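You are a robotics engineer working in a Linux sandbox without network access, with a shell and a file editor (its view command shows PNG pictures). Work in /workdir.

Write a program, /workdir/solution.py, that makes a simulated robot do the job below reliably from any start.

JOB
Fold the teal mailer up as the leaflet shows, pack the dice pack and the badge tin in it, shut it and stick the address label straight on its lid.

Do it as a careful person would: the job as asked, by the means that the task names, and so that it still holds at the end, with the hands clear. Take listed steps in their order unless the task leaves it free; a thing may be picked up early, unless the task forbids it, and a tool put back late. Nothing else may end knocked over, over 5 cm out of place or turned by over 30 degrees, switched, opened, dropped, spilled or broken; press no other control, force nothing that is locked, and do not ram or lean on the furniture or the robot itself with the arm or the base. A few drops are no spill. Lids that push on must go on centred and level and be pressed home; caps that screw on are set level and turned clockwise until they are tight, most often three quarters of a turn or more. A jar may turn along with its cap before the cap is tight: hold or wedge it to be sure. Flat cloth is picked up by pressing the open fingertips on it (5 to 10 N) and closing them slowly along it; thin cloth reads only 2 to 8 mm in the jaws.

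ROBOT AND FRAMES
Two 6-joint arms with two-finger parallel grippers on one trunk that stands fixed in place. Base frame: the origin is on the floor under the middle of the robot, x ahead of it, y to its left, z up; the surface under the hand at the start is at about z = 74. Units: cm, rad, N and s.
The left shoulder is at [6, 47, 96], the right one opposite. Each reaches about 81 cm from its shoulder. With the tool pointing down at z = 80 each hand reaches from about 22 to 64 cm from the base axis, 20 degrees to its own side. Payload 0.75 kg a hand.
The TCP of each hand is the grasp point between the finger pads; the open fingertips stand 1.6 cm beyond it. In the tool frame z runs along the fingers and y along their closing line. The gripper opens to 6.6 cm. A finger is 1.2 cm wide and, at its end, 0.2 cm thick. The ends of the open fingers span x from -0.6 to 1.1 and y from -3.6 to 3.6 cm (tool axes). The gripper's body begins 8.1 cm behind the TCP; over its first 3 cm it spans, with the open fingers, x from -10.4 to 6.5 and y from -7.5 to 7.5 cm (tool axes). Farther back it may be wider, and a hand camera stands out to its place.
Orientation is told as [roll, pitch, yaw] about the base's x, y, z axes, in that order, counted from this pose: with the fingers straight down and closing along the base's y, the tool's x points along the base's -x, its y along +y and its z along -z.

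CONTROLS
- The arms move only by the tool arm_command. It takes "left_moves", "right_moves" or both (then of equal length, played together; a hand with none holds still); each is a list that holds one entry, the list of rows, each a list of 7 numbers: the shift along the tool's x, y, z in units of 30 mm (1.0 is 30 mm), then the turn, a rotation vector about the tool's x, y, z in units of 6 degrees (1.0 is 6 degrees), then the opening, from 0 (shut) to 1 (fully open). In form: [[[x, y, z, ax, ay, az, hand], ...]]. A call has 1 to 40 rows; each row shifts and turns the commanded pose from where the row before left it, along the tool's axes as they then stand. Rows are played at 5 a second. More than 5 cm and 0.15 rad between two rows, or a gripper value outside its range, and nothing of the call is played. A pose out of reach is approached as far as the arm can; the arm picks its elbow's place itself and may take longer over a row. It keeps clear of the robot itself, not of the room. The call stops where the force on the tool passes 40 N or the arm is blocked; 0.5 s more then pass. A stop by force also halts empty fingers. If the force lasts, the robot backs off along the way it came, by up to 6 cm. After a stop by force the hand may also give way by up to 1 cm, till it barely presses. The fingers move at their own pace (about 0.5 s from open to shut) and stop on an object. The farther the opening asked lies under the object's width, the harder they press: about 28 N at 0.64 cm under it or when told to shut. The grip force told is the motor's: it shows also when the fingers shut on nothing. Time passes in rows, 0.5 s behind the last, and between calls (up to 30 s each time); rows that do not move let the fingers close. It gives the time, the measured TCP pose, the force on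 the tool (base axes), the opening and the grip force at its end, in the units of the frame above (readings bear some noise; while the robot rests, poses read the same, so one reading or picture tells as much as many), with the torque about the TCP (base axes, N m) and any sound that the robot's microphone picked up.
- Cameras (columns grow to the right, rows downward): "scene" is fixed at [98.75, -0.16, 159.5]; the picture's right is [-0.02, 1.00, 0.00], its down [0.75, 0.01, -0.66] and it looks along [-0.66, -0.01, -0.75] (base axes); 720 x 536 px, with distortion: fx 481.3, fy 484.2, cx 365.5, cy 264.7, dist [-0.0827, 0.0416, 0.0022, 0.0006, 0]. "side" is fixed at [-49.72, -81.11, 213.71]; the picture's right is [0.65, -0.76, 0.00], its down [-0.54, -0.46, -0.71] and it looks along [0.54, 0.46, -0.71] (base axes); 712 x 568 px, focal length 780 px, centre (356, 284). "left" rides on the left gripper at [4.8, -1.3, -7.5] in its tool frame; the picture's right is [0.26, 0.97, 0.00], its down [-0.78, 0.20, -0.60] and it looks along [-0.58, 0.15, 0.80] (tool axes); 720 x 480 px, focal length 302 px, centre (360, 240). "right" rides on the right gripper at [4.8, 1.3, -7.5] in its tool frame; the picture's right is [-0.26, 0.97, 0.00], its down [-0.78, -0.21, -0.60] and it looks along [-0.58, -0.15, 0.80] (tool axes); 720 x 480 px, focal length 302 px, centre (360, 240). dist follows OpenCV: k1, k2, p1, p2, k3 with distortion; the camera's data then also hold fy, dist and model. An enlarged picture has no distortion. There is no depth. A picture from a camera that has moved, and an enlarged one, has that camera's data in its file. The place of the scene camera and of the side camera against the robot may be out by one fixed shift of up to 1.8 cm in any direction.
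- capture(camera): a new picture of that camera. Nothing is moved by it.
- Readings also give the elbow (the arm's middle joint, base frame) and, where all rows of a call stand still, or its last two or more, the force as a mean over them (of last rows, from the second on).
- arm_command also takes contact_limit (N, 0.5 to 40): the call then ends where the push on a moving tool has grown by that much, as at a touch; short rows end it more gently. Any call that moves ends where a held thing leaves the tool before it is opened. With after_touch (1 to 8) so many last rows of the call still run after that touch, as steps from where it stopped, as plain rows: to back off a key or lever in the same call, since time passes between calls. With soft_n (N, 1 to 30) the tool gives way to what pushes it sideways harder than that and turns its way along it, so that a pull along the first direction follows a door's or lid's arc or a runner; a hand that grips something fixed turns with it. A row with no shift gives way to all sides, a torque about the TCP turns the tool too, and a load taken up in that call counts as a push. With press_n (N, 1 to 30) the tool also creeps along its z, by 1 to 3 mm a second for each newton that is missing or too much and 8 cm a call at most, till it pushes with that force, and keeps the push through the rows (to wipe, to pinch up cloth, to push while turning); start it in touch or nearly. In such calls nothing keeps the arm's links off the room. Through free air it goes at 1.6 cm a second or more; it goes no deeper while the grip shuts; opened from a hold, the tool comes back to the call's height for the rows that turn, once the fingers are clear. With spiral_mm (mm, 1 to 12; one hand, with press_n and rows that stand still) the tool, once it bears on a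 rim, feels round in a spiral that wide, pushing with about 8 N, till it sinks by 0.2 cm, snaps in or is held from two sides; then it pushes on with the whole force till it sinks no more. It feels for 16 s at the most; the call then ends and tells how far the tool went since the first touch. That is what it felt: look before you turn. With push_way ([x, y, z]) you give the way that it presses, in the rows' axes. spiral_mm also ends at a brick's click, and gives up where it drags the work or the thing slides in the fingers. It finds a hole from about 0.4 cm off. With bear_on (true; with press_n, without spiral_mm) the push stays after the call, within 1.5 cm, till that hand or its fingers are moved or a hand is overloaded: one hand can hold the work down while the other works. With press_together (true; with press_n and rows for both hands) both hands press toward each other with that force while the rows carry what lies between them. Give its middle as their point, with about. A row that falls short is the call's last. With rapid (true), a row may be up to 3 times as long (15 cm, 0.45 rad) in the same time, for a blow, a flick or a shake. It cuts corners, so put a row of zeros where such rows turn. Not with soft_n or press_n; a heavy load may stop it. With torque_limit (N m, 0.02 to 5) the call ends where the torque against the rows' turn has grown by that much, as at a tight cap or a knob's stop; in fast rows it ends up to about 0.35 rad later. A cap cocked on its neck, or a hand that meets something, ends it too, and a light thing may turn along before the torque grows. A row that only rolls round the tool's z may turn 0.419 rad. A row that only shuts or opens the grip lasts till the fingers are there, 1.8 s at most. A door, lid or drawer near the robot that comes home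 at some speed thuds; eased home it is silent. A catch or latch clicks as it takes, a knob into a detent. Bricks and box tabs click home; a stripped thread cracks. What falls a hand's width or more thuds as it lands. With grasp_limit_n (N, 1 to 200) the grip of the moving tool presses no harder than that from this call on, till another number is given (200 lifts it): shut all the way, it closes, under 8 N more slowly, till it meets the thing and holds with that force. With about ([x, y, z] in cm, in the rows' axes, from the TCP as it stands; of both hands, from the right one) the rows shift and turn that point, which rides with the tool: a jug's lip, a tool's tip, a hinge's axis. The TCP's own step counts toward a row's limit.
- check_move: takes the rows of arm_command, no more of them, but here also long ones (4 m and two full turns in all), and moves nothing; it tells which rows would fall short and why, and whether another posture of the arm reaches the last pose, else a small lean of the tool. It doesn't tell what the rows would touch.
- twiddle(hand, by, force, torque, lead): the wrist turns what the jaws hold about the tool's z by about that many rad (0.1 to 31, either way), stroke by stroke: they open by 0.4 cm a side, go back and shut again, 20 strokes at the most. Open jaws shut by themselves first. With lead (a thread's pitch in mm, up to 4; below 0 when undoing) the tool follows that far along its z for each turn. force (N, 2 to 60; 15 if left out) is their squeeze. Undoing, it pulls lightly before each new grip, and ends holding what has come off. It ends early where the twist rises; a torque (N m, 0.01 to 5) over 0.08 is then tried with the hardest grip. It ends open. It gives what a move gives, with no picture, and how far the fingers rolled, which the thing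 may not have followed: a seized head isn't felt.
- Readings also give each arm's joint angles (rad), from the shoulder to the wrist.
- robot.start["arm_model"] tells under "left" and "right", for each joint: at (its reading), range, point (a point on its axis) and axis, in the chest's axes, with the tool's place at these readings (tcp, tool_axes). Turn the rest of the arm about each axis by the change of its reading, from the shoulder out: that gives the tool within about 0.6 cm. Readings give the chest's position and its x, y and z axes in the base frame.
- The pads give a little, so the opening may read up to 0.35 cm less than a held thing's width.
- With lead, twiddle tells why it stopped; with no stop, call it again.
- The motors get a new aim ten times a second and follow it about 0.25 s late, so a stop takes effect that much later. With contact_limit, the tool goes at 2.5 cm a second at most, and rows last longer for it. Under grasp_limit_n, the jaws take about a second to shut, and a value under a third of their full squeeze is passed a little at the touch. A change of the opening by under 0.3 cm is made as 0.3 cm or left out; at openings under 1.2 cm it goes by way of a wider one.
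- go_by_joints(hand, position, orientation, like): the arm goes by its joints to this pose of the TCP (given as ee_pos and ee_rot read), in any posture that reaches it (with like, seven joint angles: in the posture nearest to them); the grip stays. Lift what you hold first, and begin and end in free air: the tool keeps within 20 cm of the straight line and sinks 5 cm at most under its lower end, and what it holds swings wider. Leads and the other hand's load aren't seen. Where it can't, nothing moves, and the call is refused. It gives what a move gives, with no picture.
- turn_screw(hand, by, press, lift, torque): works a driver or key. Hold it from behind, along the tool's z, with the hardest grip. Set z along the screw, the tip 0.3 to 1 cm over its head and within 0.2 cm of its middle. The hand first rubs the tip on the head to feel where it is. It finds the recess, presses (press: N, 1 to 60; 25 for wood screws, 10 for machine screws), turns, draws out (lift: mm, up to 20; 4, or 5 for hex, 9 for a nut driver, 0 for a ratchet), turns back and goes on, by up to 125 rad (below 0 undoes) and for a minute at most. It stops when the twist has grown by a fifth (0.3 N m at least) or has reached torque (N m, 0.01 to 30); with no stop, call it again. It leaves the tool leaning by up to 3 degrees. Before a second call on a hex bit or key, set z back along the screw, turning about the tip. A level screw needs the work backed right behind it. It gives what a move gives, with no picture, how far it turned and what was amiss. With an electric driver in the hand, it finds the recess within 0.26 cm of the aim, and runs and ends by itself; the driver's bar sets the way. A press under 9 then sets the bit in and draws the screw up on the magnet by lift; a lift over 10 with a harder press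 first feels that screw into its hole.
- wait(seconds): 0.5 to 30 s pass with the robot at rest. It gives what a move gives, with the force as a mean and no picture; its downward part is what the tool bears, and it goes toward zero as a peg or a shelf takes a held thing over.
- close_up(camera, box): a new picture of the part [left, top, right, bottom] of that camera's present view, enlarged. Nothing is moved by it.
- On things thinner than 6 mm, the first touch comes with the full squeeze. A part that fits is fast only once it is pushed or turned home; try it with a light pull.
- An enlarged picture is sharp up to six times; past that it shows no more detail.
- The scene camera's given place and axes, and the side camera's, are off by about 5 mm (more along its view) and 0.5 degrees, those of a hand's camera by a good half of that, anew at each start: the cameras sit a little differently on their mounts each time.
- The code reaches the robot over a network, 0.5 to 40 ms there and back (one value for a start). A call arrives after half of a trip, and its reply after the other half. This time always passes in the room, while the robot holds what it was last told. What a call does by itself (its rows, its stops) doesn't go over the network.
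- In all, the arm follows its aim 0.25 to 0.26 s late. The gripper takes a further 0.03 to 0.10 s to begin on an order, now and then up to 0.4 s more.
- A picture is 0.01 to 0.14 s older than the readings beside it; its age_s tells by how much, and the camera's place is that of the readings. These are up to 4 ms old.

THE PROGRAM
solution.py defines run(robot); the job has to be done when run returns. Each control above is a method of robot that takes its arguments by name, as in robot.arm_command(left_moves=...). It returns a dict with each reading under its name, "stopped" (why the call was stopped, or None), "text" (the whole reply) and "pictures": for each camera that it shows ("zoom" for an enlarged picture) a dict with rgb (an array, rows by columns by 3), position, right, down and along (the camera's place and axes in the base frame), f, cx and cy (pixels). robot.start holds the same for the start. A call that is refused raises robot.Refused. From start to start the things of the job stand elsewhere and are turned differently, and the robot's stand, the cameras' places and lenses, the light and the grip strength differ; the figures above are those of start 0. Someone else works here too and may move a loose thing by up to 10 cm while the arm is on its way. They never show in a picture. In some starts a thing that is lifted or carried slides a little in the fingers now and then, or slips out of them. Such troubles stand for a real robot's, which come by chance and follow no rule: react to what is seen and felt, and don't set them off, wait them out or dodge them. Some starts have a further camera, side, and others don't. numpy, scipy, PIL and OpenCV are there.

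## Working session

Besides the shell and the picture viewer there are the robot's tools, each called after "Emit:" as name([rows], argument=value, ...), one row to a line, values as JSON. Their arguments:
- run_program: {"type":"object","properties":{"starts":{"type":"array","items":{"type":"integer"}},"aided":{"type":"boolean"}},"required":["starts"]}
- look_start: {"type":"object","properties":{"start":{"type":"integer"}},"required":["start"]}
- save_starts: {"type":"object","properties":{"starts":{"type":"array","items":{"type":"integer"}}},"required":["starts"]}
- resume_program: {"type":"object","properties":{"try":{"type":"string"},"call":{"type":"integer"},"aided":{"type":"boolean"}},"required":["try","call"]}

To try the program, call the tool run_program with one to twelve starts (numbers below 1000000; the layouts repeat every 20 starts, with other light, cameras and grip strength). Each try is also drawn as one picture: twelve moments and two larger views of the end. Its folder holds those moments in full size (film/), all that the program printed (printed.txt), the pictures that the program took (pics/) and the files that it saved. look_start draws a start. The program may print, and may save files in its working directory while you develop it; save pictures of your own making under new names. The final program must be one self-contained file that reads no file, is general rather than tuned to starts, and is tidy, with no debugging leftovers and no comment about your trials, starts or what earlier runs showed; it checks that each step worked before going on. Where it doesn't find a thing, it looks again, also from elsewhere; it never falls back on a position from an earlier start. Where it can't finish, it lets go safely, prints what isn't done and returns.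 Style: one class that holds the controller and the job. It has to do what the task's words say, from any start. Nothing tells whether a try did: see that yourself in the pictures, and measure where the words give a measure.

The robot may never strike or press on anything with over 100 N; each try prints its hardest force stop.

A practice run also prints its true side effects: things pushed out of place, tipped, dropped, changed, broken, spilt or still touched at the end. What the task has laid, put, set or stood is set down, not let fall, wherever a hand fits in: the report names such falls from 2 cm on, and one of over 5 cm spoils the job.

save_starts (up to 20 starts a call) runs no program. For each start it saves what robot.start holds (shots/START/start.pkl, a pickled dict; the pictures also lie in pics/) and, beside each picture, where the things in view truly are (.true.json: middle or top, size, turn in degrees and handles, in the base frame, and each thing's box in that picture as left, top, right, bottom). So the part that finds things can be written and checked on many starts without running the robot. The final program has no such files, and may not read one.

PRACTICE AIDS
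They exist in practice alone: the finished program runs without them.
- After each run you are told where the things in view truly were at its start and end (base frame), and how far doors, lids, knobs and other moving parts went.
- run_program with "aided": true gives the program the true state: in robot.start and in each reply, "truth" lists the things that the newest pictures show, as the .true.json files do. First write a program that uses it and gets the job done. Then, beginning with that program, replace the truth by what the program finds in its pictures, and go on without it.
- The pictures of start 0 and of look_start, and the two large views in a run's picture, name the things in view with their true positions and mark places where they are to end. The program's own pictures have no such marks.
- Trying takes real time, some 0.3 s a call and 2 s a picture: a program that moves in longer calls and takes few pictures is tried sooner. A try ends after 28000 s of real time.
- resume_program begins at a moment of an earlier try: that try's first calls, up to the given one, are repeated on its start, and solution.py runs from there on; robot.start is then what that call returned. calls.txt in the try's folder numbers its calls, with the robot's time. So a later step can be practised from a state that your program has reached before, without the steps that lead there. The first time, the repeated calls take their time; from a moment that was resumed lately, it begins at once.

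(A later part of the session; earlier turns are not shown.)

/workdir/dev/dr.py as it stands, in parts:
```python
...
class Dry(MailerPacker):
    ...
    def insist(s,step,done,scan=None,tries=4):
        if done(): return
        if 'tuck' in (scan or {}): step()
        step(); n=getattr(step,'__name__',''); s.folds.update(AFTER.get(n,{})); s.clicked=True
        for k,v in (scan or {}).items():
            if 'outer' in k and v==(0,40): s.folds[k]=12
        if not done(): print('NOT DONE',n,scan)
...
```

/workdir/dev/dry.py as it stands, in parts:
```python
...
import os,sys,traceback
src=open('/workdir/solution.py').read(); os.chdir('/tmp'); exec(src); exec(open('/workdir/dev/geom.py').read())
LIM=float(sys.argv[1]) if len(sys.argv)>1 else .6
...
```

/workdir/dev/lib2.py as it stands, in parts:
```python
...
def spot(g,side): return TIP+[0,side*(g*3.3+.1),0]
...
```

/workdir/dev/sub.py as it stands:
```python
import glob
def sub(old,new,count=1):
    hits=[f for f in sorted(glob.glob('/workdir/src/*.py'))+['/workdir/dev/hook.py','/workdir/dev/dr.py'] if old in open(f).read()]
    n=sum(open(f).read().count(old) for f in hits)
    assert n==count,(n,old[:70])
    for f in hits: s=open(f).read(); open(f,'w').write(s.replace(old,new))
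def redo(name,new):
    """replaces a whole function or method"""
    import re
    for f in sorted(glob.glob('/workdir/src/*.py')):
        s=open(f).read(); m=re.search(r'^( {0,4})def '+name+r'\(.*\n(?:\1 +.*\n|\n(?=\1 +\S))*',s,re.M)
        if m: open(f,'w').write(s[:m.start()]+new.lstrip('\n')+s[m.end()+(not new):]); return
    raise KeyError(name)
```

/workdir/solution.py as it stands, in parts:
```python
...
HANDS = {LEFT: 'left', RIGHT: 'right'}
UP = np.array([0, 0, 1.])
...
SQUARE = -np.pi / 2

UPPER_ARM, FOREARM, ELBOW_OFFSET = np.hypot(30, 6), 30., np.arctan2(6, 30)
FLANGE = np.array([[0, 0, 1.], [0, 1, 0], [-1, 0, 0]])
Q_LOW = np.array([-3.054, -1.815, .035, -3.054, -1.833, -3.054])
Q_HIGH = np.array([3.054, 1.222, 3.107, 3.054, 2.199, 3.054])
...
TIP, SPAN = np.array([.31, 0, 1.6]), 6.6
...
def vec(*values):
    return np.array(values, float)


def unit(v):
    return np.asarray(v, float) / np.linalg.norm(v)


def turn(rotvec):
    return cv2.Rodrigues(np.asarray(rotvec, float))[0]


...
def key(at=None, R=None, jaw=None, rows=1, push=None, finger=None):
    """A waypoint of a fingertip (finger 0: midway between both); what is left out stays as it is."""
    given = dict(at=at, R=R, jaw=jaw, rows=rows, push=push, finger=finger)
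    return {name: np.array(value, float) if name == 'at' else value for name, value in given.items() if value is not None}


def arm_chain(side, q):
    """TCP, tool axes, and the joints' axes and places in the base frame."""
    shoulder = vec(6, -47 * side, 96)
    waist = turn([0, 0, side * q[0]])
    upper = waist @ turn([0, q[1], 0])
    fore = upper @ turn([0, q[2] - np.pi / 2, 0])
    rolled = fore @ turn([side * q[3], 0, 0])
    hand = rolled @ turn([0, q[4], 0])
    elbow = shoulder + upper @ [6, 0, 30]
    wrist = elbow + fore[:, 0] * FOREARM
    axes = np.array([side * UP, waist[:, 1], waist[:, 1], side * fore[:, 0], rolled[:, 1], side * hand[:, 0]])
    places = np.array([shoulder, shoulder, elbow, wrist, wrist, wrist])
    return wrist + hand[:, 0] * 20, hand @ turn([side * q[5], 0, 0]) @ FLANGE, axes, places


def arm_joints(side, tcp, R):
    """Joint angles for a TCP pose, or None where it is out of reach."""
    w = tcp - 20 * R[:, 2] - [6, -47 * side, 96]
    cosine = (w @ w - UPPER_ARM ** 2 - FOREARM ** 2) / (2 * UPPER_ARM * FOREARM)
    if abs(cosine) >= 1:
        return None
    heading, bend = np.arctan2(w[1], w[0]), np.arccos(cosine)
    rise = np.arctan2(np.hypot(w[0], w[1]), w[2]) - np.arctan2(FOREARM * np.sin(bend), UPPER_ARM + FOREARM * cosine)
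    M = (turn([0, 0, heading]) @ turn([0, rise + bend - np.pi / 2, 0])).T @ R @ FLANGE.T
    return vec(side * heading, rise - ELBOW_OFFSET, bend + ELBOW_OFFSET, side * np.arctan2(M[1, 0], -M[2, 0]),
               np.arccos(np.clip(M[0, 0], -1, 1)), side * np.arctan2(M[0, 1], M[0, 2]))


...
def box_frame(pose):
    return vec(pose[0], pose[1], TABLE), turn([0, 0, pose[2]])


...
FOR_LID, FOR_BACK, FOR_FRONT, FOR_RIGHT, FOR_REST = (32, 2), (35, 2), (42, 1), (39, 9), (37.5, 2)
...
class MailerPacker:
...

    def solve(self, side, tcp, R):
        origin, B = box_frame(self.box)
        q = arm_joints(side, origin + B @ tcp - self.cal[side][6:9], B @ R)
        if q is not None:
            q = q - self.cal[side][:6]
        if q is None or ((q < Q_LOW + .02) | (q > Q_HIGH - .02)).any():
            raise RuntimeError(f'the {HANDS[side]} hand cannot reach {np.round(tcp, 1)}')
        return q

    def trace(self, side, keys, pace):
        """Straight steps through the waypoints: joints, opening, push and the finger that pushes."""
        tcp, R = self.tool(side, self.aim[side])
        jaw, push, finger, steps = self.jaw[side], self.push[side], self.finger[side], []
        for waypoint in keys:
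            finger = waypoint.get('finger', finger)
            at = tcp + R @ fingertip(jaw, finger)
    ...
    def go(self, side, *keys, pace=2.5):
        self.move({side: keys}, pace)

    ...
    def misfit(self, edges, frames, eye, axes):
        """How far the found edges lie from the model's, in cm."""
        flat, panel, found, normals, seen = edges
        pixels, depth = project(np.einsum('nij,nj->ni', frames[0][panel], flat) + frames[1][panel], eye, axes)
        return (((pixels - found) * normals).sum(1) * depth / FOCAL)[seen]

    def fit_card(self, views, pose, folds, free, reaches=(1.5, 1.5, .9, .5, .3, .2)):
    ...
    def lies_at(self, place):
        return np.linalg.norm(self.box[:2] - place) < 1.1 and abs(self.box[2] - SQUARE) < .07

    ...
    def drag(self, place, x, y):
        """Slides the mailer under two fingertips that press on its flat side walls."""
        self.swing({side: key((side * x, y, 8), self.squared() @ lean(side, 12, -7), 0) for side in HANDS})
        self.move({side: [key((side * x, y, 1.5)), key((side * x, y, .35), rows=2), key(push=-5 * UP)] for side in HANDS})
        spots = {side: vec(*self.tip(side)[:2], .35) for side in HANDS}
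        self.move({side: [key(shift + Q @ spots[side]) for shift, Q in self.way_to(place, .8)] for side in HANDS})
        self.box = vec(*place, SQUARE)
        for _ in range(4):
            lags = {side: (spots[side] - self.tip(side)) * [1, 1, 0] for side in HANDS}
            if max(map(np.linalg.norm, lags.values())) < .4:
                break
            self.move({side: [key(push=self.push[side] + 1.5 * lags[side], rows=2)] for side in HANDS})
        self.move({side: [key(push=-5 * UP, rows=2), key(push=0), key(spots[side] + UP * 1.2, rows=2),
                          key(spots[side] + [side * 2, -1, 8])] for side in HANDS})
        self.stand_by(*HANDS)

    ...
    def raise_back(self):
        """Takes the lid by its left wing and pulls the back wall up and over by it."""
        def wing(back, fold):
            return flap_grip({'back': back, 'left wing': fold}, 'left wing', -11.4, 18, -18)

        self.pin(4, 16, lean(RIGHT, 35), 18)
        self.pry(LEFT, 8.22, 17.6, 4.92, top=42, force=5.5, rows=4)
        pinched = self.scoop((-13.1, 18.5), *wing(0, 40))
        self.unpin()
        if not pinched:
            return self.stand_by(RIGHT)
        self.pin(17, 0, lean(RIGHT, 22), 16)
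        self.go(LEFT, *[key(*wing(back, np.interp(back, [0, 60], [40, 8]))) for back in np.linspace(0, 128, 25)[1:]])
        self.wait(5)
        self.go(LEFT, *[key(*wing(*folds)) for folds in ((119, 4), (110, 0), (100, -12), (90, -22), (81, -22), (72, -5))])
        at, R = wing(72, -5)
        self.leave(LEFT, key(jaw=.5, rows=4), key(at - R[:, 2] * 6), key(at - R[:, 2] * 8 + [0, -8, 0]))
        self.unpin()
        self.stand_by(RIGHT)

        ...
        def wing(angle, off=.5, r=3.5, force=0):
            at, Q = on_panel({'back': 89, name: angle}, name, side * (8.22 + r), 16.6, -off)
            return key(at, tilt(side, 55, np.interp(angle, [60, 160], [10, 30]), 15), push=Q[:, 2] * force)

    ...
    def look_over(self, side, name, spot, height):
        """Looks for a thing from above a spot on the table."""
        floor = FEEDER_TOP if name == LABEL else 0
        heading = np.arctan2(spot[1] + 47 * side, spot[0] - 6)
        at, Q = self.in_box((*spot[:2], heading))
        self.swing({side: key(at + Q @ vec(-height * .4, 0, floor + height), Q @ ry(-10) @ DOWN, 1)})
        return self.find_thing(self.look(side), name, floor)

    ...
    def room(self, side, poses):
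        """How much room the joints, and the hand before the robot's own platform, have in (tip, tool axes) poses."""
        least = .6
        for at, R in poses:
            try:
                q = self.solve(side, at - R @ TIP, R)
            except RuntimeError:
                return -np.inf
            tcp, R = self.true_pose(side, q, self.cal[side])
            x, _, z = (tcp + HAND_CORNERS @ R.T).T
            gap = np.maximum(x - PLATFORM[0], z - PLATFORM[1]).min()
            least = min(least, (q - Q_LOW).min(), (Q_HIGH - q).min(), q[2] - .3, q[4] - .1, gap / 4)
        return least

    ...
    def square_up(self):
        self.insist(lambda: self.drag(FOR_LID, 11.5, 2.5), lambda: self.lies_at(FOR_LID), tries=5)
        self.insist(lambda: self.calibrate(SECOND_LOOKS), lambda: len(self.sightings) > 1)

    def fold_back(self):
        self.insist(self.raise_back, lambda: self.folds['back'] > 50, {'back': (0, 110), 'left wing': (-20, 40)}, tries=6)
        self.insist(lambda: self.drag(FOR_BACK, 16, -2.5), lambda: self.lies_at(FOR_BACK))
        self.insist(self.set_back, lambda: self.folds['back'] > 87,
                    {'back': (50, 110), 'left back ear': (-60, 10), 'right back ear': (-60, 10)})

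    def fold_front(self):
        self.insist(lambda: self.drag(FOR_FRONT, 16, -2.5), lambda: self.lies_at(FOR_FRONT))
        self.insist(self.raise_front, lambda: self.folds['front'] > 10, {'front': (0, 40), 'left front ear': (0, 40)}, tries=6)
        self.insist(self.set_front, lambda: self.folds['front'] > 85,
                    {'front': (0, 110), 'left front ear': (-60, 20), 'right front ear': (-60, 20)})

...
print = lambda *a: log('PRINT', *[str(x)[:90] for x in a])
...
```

```bash
cd /workdir && python3 - <<'E'
import sys; sys.path.insert(0,'dev')
from sub import *
redo('solve','''
    def solve(self, side, tcp, R):
        """Joint angles for a pose in the mailer's frame; at the end of its reach the tool leans a little."""
        origin, B = box_frame(self.box)
        tip, R = origin + B @ (tcp + R @ TIP) - self.cal[side][6:9], B @ R
        for _ in range(40):
            q = arm_joints(side, tip - R @ TIP, R)
            if q is not None and q[2] > .52:
                q = q - self.cal[side][:6]
                if ((Q_LOW + .02 < q) & (q < Q_HIGH - .02)).all():
                    return q
                break
            R = turn(unit(np.cross(R[:, 2], tip - SHOULDERS[side])) * .007) @ R
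        raise RuntimeError(f'the {HANDS[side]} hand cannot reach {np.round(tcp, 1)}')
''')
sub("UPPER_ARM, FOREARM, ELBOW_OFFSET =","SHOULDERS = {side: np.array([6., -47 * side, 96]) for side in HANDS}\nUPPER_ARM, FOREARM, ELBOW_OFFSET =")
sub("    shoulder = vec(6, -47 * side, 96)\n","    shoulder = SHOULDERS[side]\n")
sub("R[:, 2] - [6, -47 * side, 96]","R[:, 2] - SHOULDERS[side]")
sub("np.arctan2(spot[1] + 47 * side, spot[0] - 6)","np.arctan2(spot[1] - SHOULDERS[side][1], spot[0] - SHOULDERS[side][0])")
sub("q[2] - .3, q[4] - .1","(q[2] - .5) * 2, q[4] - .1")
redo('lies_at','''
    def lay(self, place, step):
        """Brings the mailer square to a place, with more leeway after each go."""
        leeway = iter(np.linspace(1, 2.5, 6))
        self.insist(step, lambda: np.linalg.norm((self.box - (*place, SQUARE)) * (.75, .75, 13)) < next(leeway), tries=5)
''')
sub("self.insist(lambda: self.drag(FOR_LID, 11.5, 2.5), lambda: self.lies_at(FOR_LID), tries=5)","self.lay(FOR_LID, lambda: self.drag(FOR_LID, 11.5, 2.5))")
sub("self.insist(lambda: self.drag(FOR_BACK, 16, -2.5), lambda: self.lies_at(FOR_BACK))","self.lay(FOR_BACK, lambda: self.drag(FOR_BACK, 16, -2.5))")
sub("self.insist(lambda: self.drag(FOR_FRONT, 16, -2.5), lambda: self.lies_at(FOR_FRONT))","self.lay(FOR_FRONT, lambda: self.drag(FOR_FRONT, 16, -2.5))")
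sub("key(push=-5 * UP)] for side in HANDS})","key(push=-9 * UP)] for side in HANDS})")
sub("[key(push=-5 * UP, rows=2), key(push=0), key(spots","[key(push=-9 * UP, rows=2), key(push=0), key(spots")
sub("for back in np.linspace(0, 128, 25)[1:]])","for back in np.linspace(0, 136, 26)[1:]])")
sub("""((119, 4), (110, 0), (100, -12), (90, -22), (81, -22), (72, -5))])
        at, R = wing(72, -5)""","""((127, 4), (118, 0), (109, -12), (100, -22), (92, -22), (85, -5))])
        at, R = wing(85, -5)""")
E
python3 dev/dr.py 2 .5 3 | cut -c1-200; PEEK=raise_back,5,scene dev/mk 2 3 063_start2; sed -i "s/^        self.insist(self.set_back.*/        return (/; " solution.py; python3 - <<'E'
s=open('/workdir/solution.py').read()
i=s.index("        return (\n"); print(s[i-100:i+140])
E
```

```text
2 raise_back<insist:911 36 l.rail/platform=0.0@35 l.body/platform=0.4@35
rows 460
063_start2 call 31
'left wing': (-20, 40)}, tries=6)
        self.lay(FOR_BACK, lambda: self.drag(FOR_BACK, 16, -2.5))
        return (
                    {'back': (50, 110), 'left back ear': (-60, 10), 'right back ear': (-60, 10)})

    def fold_front(self)
```

```bash
cd /workdir && ls && wc -l src/*.py && cat src/a_base.py
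```

```text
cal.pkl
dev
fit0.py
fit1.py
fit2.py
geo.py
pics
rect.py
runs
shots
solution.py
src
start0
t.py
v
  347 src/a_base.py
  211 src/b_motion.py
  260 src/c_vision.py
  661 src/d_job.py
 1479 total
"""Folds the teal mailer, packs the dice pack and the badge tin, shuts it and labels its lid.

The work is laid out in the mailer's frame: X along the front wall to the robot's right, Y toward the lid,
Z up from the table (cm, degrees, N). The hand cameras first calibrate both arms on the flat blank; from then
on a hinged model of the blank is fitted to their pictures to follow the mailer and to check every fold.
"""
import re

import cv2
import numpy as np
from scipy.ndimage import map_coordinates
from scipy.optimize import least_squares
from scipy.spatial.transform import Rotation

LEFT, RIGHT = -1, 1
HANDS = {LEFT: 'left', RIGHT: 'right'}
UP = np.array([0, 0, 1.])
DOWN = np.diag([-1., 1, -1])
TABLE = 74.
SQUARE = -np.pi / 2

SHOULDERS = {side: np.array([6., -47 * side, 96]) for side in HANDS}
UPPER_ARM, FOREARM, ELBOW_OFFSET = np.hypot(30, 6), 30., np.arctan2(6, 30)
FLANGE = np.array([[0, 0, 1.], [0, 1, 0], [-1, 0, 0]])
Q_LOW = np.array([-3.054, -1.815, .035, -3.054, -1.833, -3.054])
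Q_HIGH = np.array([3.054, 1.222, 3.107, 3.054, 2.199, 3.054])
STIFFNESS = np.array([43, 265, 227, 10, 37, 10.])
SAG = np.array([0, .0028, .0016, .013, 0, 0])
FRICTION = np.array([.0023, .0025, .001, .0033, .0033, .002])
LOAD_FRICTION = np.array([0, .00145, .0017, 0, 0, 0])
TIP, SPAN = np.array([.31, 0, 1.6]), 6.6
HAND_CORNERS = np.array([(x, y * side, z) for side in HANDS for x, y, z in
                         ((-10.4, 2.3, -8.1), (6.5, 2.8, -7.4), (0, 7.7, -8.1), (-2.4, 5.6, -5.1), (2.3, 5.6, -5.1))])
PLATFORM, LEAFLET = (18, 83.3), np.array([63, -7, 91.])
FOCAL, CENTRE = 302.1, np.array([359.5, 239.5])

# Calibration of one arm: six joint offsets, a shift of its base, a shift and a turn of its camera.
CAL_MEAN = np.r_[np.radians([1, 0, 0, -3.5, 1, 0]), np.zeros(9)]
CAL_SPREAD = np.r_[np.radians([1.5, .7, .7, 3, 1.2, 2]), [.5] * 3, [.25] * 3, [.006] * 3]


def vec(*values):
    return np.array(values, float)


def unit(v):
    return np.asarray(v, float) / np.linalg.norm(v)


def turn(rotvec):
    return cv2.Rodrigues(np.asarray(rotvec, float))[0]


def turn_vector(R):
    return Rotation.from_matrix(R).as_rotvec()


def rx(degrees):
    return turn([np.radians(degrees), 0, 0])


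def ry(degrees):
    return turn([0, np.radians(degrees), 0])


def rz(degrees):
    return turn([0, 0, np.radians(degrees)])


def lean(side, inward, back=0, roll=0):
    """Tool axes: the tip leans inward and toward the lid; at roll 0 the jaws close along X."""
    return ry(side * inward) @ rx(back) @ rz(90 - side * roll) @ DOWN


def tilt(side, by, azimuth, roll=0):
    """Tool axes: the tip leans by an angle toward an azimuth counted from inward toward the lid."""
    a = np.radians(azimuth)
    return turn(np.radians(by) * vec(np.sin(a), side * np.cos(a), 0)) @ rz(90 - side * roll) @ DOWN


def lower(R):
    """Which finger's tip is the lower one."""
    return -np.sign(R[2, 1])


def fingertip(opening, finger):
    return TIP + [0, finger * (opening * SPAN / 2 + .1), 0]


def key(at=None, R=None, jaw=None, rows=1, push=None, finger=None):
    """A waypoint of a fingertip (finger 0: midway between both); what is left out stays as it is."""
    given = dict(at=at, R=R, jaw=jaw, rows=rows, push=push, finger=finger)
    return {name: np.array(value, float) if name == 'at' else value for name, value in given.items() if value is not None}


def arm_chain(side, q):
    """TCP, tool axes, and the joints' axes and places in the base frame."""
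    shoulder = SHOULDERS[side]
    waist = turn([0, 0, side * q[0]])
    upper = waist @ turn([0, q[1], 0])
    fore = upper @ turn([0, q[2] - np.pi / 2, 0])
    rolled = fore @ turn([side * q[3], 0, 0])
    hand = rolled @ turn([0, q[4], 0])
    elbow = shoulder + upper @ [6, 0, 30]
    wrist = elbow + fore[:, 0] * FOREARM
    axes = np.array([side * UP, waist[:, 1], waist[:, 1], side * fore[:, 0], rolled[:, 1], side * hand[:, 0]])
    places = np.array([shoulder, shoulder, elbow, wrist, wrist, wrist])
    return wrist + hand[:, 0] * 20, hand @ turn([side * q[5], 0, 0]) @ FLANGE, axes, places


def arm_joints(side, tcp, R):
    """Joint angles for a TCP pose, or None where it is out of reach."""
    w = tcp - 20 * R[:, 2] - SHOULDERS[side]
    cosine = (w @ w - UPPER_ARM ** 2 - FOREARM ** 2) / (2 * UPPER_ARM * FOREARM)
    if abs(cosine) >= 1:
        return None
    heading, bend = np.arctan2(w[1], w[0]), np.arccos(cosine)
    rise = np.arctan2(np.hypot(w[0], w[1]), w[2]) - np.arctan2(FOREARM * np.sin(bend), UPPER_ARM + FOREARM * cosine)
    M = (turn([0, 0, heading]) @ turn([0, rise + bend - np.pi / 2, 0])).T @ R @ FLANGE.T
    return vec(side * heading, rise - ELBOW_OFFSET, bend + ELBOW_OFFSET, side * np.arctan2(M[1, 0], -M[2, 0]),
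               np.arccos(np.clip(M[0, 0], -1, 1)), side * np.arctan2(M[0, 1], M[0, 2]))


def gravity_torque(side, q):
    tcp, R, axes, places = arm_chain(side, q)
    masses = [((places[1] + places[2]) / 2, .8, 2), ((places[2] + places[3]) / 2, .9, 3),
              (tcp - R[:, 2] * 11 - R[:, 0] * 2.5, .9, 6)]
    return sum((np.cross(axes, at - places) @ -UP) * .098 * kg * (np.arange(6) < joints) for at, kg, joints in masses)


def blank_panels():
    """The flat blank: name -> (parent, point on the crease, crease axis, outline counter-clockwise)."""
    def mirrored(half):
        return half + [(-x, y) for x, y in half[::-1]]

    def flipped(half):
        return [(x, -y) for x, y in half[::-1]]

    panels = {
        'base': (None, None, None, mirrored([(9.33, -5.4), (9.33, 5.4)])),
        'front': ('base', (0, -5.4), (-1, 0, 0), mirrored([(.5, -10.4), (1, -11.28), (9, -11.28), (9, -5.4)])),
        'back': ('base', (0, 5.4), (1, 0, 0), mirrored([(9, 5.4), (9, 11.29)])),
        'lid': ('back', (0, 11.29), (1, 0, 0), mirrored([(8.22, 11.29), (8.22, 21.73)])),
        'tuck': ('lid', (0, 21.73), (1, 0, 0), mirrored([(7.67, 21.73), (7.67, 25), (7.4, 26), (6.67, 26.73), (5.67, 27)]))}
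    ear = [(9, 5.74), (13.45, 5.74), (13.9, 6.1), (13.9, 9.5), (11.3, 10.95), (9, 11.05)]
    tabbed = [(21.57, 1.9), (21.92, 2), (21.92, 3.75), (21.57, 3.85), (21.57, 4.8), (15.92, 5.06)]
    wing = [(8.22, 11.4), (9.32, 11.87), (10.44, 12.56), (11.9, 14.11), (13.14, 16.02), (13.14, 19.3), (8.22, 21.06)]
    for side, hand in HANDS.items():
        for name, parent, crease, outline in (
                ('front ear', 'front', 9, flipped(ear)), ('back ear', 'back', 9, ear), ('wing', 'lid', 8.22, wing),
                ('outer wall', 'base', 9.33, [(9.33, -5.51), (15.23, -5.51), (15.23, 5.51), (9.33, 5.51)]),
                ('wall top', hand + ' outer wall', 15.23, [(15.23, -5.08), (15.92, -5.08), (15.92, 5.08), (15.23, 5.08)]),
                ('inner wall', hand + ' wall top', 15.92, flipped(tabbed) + tabbed)):
            panels[f'{hand} {name}'] = (parent, (side * crease, 0), (0, -side, 0), [(side * x, y) for x, y in outline][::side])
    return panels


PANELS = blank_panels()
NAMES = list(PANELS)
CARD = .3


def panel_frames(folds):
    """Turn and shift of every panel from its place in the flat blank, for crease angles by name."""
    turns, shifts = [np.eye(3)], [np.zeros(3)]
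    for name in NAMES[1:]:
        parent, point, axis, _ = PANELS[name]
        R, t = turns[NAMES.index(parent)], shifts[NAMES.index(parent)]
        Q, p = turn(np.radians(folds.get(name, 0)) * vec(*axis)), vec(*point, CARD / 2)
        turns.append(R @ Q)
        shifts.append(t + R @ (p - Q @ p))
    return np.array(turns), np.array(shifts)


def on_panel(folds, name, x, y, z=CARD / 2):
    """Where a point of the flat blank lies under the given folds, and how its panel is turned."""
    turns, shifts = panel_frames(folds)
    i = NAMES.index(name)
    return shifts[i] + turns[i] @ [x, y, z], turns[i]


def blank_chart():
    """A picture of the flat blank, 20 px per cm, that holds each panel's number and -1 beside the card."""
    chart = np.full((1200, 1200), -1, np.int32)
    for i, name in enumerate(NAMES):
        cv2.fillPoly(chart, [np.round((np.array(PANELS[name][3]) + 30) * 20).astype(np.int32)], i)
    return chart


CHART = blank_chart()


def panel_at(points):
    cell = np.clip(np.round((points[..., :2] + 30) * 20), 0, 1199).astype(int)
    return CHART[cell[..., 1], cell[..., 0]]


def rim_points(outline, gap):
    """Points along a counter-clockwise outline, and the outward normals there."""
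    points, normals = [], []
    for a, b in zip(np.array(outline, float), np.roll(outline, -1, 0)):
        count = int(np.linalg.norm(b - a) / gap)
        for u in (np.arange(count) + .5) / max(count, 1):
            points.append([*(a + (b - a) * u), 0])
            normals.append(unit([b[1] - a[1], a[0] - b[0], 0]))
    return np.array(points), np.array(normals)


def blank_rims():
    rims = [rim_points(PANELS[name][3], .5) for name in NAMES]
    points, normals = (np.vstack(part) for part in zip(*rims))
    panel = np.concatenate([np.full(len(rim[0]), i) for i, rim in enumerate(rims)])
    return points, normals, panel, panel_at(points + normals * .1) < 0


RIM, RIM_NORMAL, RIM_PANEL, RIM_CUT = blank_rims()


def finger_rims():
    """Points on the outline of the open fingers as a hand camera sees them, and the outline's direction."""
    points, directions = [], []
    for finger in (1, -1):
        a, b, c = vec(-.176, 3.338, 1.588), vec(.803, 3.338, 1.588), vec(.803, 3.612, 1.588)
        for start, end, steps in ((a, b, np.linspace(.2, .8, 8)), (a + [-1.05, .282, -3], a, np.linspace(0, .9, 10)),
                                  (c, c + [.538, .975, -2.5], np.linspace(.12, 1, 10))):
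            points += [(start + (end - start) * u) * [1, finger, 1] for u in steps]
            directions += [unit(end - start) * [finger, 1, finger]] * len(steps)
    return np.array(points), np.array(directions)


FINGER_RIM, FINGER_WAY = finger_rims()
GRID = np.mgrid[8:720:16, 8:480:16].reshape(2, -1).T.astype(float)


def project(points, eye, axes):
    """Pixels and depths of points for a hand camera."""
    d = (points - eye) @ axes
    depth = np.maximum(d[..., 2], .5)
    return d[..., :2] / depth[..., None] * FOCAL + CENTRE, depth


def rays(pixels, axes):
    return np.c_[(pixels - CENTRE) / FOCAL, np.ones(len(pixels))] @ axes.T


def across(pixels, ahead):
    """Unit normals of the picture lines from pixels to ahead."""
    t = ahead - pixels
    return np.c_[-t[:, 1], t[:, 0]] / (np.linalg.norm(t, axis=1)[:, None] + 1e-9)


def sample(image, pixels, outside=0.):
    return map_coordinates(image, [pixels[..., 1], pixels[..., 0]], order=1, cval=outside)


def find_edges(image, pixels, normals, reach, hidden):
    """Looks along each normal, reach pixels either way, for the best fall in the image: its place and size."""
    step = np.maximum(reach / 16, .4)[:, None]
    offsets, half = step * np.arange(-16, 17), np.maximum(step, 1.2)

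    def along(image, offsets, outside=0.):
        return sample(image, pixels[:, None] + normals[:, None] * offsets[..., None], outside)

    fall = np.clip(along(image, offsets - half) - along(image, offsets + half), 0, None)
    fall *= (along(hidden, offsets, 1.) < .1) & (np.abs(offsets) <= np.maximum(reach, 2.5)[:, None])
    best = (fall * (1 - .02 * np.abs(np.arange(-16, 17)))).argmax(1)
    weight = fall * (np.abs(offsets - offsets[np.arange(len(best)), best, None]) <= 1.7 * half)
    shift = (weight * offsets).sum(1) / (weight.sum(1) + 1e-9)
    return pixels + normals * shift[:, None], fall.max(1)


def box_frame(pose):
    return vec(pose[0], pose[1], TABLE), turn([0, 0, pose[2]])


def soften(residuals, scale):
    """Residuals whose squares grow only slowly past the scale, so that stray edges count for little."""
    return np.sign(residuals) * scale * np.sqrt(np.log1p((residuals / scale) ** 2))


def prism(outline, low, high):
    return np.array([(x, y, z) for x, y in outline for z in (low, high)], float)


def oblong(length, width):
    return [(x * length / 2, y * width / 2) for x in (-1, 1) for y in (-1, 1)]


DICE, TIN, LABEL = 'dice pack', 'badge tin', 'address label'
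FEEDER_TOP, LID_TOP = 7.5, 6.1
SHAPES = {DICE: prism(oblong(5.4, 3.7), 0, 1.8),
          TIN: prism([(2.35 * np.cos(a), 2.35 * np.sin(a)) for a in np.arange(20) * np.pi / 10], .7, 1.7),
          LABEL: prism(oblong(8, 7), 0, 0)}


def colour_masks(image, name):
    """Where a picture has a thing's colour, from loose to strict."""
    red, green, blue = image.transpose(2, 0, 1)
    if name == DICE:
        return [(np.minimum(red, blue) - green) / (image.max(2) + 25) > level for level in (.04, .09)]
    if name == TIN:
        return [(np.minimum(red, 1.25 * green) - blue) / (red + 25) > level for level in (.45, .52, .6)]
    return [blue > level for level in (90, 120, 150, 180, 205, 230)]


# Places on the table for the stages of the work, and the hand poses (tip, tilt, azimuth, roll) for calibrating.
FOR_LID, FOR_BACK, FOR_FRONT, FOR_RIGHT, FOR_REST = (32, 2), (35, 2), (42, 1), (39, 9), (37.5, 2)
FIRST_LOOKS = (((13, 4, 17), 15, 30, 0), ((12, -2, 9), 10, 0, -60), ((13, 8, 10), 10, 60, 60),
               ((15, 4, 13), 35, 80, -10), ((12, 8, 13), 30, -50, -90))
SECOND_LOOKS = (((15, -5, 15), 40, 5, 0), ((14, 10, 8), 25, 0, 20), ((17, 14, 9), 50, -5, -30), ((12, 12, 14), 25, 10, 100))
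LOW_OUTLOOK, HIGH_OUTLOOK = ((15, -7, 16), 40), ((19, -4, 22), 58)
SEARCH = {LEFT: ((42, 36), (55, 32), (30, 32), (55, 45), (36, 48), (33, 20), (54, 20)),
          RIGHT: ((46, -42), (35, -38), (56, -38), (36, -55), (52, -54))}
LABEL_SPOT = vec(1.8, -.3, LID_TOP)
LABEL_CORNER = vec(2.9, -2.6, 0)


def beside(side, x, z):
    """A point in the plane in which the side walls are worked, x out from the middle."""
    return vec(side * x, -1, z)


def inward(side, x, z):
    return vec(-side * x, 0, z)


def on_side(side, angle, r):
    """A point r from the crease along a side wall that stands at an angle."""
    return beside(side, 9.33 + r * np.cos(np.radians(angle)), CARD / 2 + r * np.sin(np.radians(angle)))


def on_wall(end, x, angle, r):
    """A point r from the crease along the front (end -1) or back wall (end 1), and the way that folds it on."""
    cosine, sine = np.cos(np.radians(angle)), np.sin(np.radians(angle))
    return vec(x, end * (5.4 + r * cosine), CARD / 2 + r * sine), vec(0, -end * sine, cosine)


def tuck_grip(side, lid, tuck):
    """Fingertip and tool axes of a hand pinching the tuck flap from beyond its edge."""
    at, _ = on_panel({'back': 90, 'lid': lid, 'tuck': tuck}, 'tuck', side * 2.5, 23.85)
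    return at, rx(lid + tuck) @ (lean(RIGHT, 20, 0, 90) if side == RIGHT else lean(LEFT, 12, 0, -90))


def flap_grip(folds, name, x, y, yaw):
    """Fingertip and tool axes of the left hand pinching a flap by its faces."""
    at, Q = on_panel(folds, name, x, y)
    return at, Q @ rz(yaw) @ np.array([[0, 0, 1.], [1, 0, 0], [0, 1, 0]])
```

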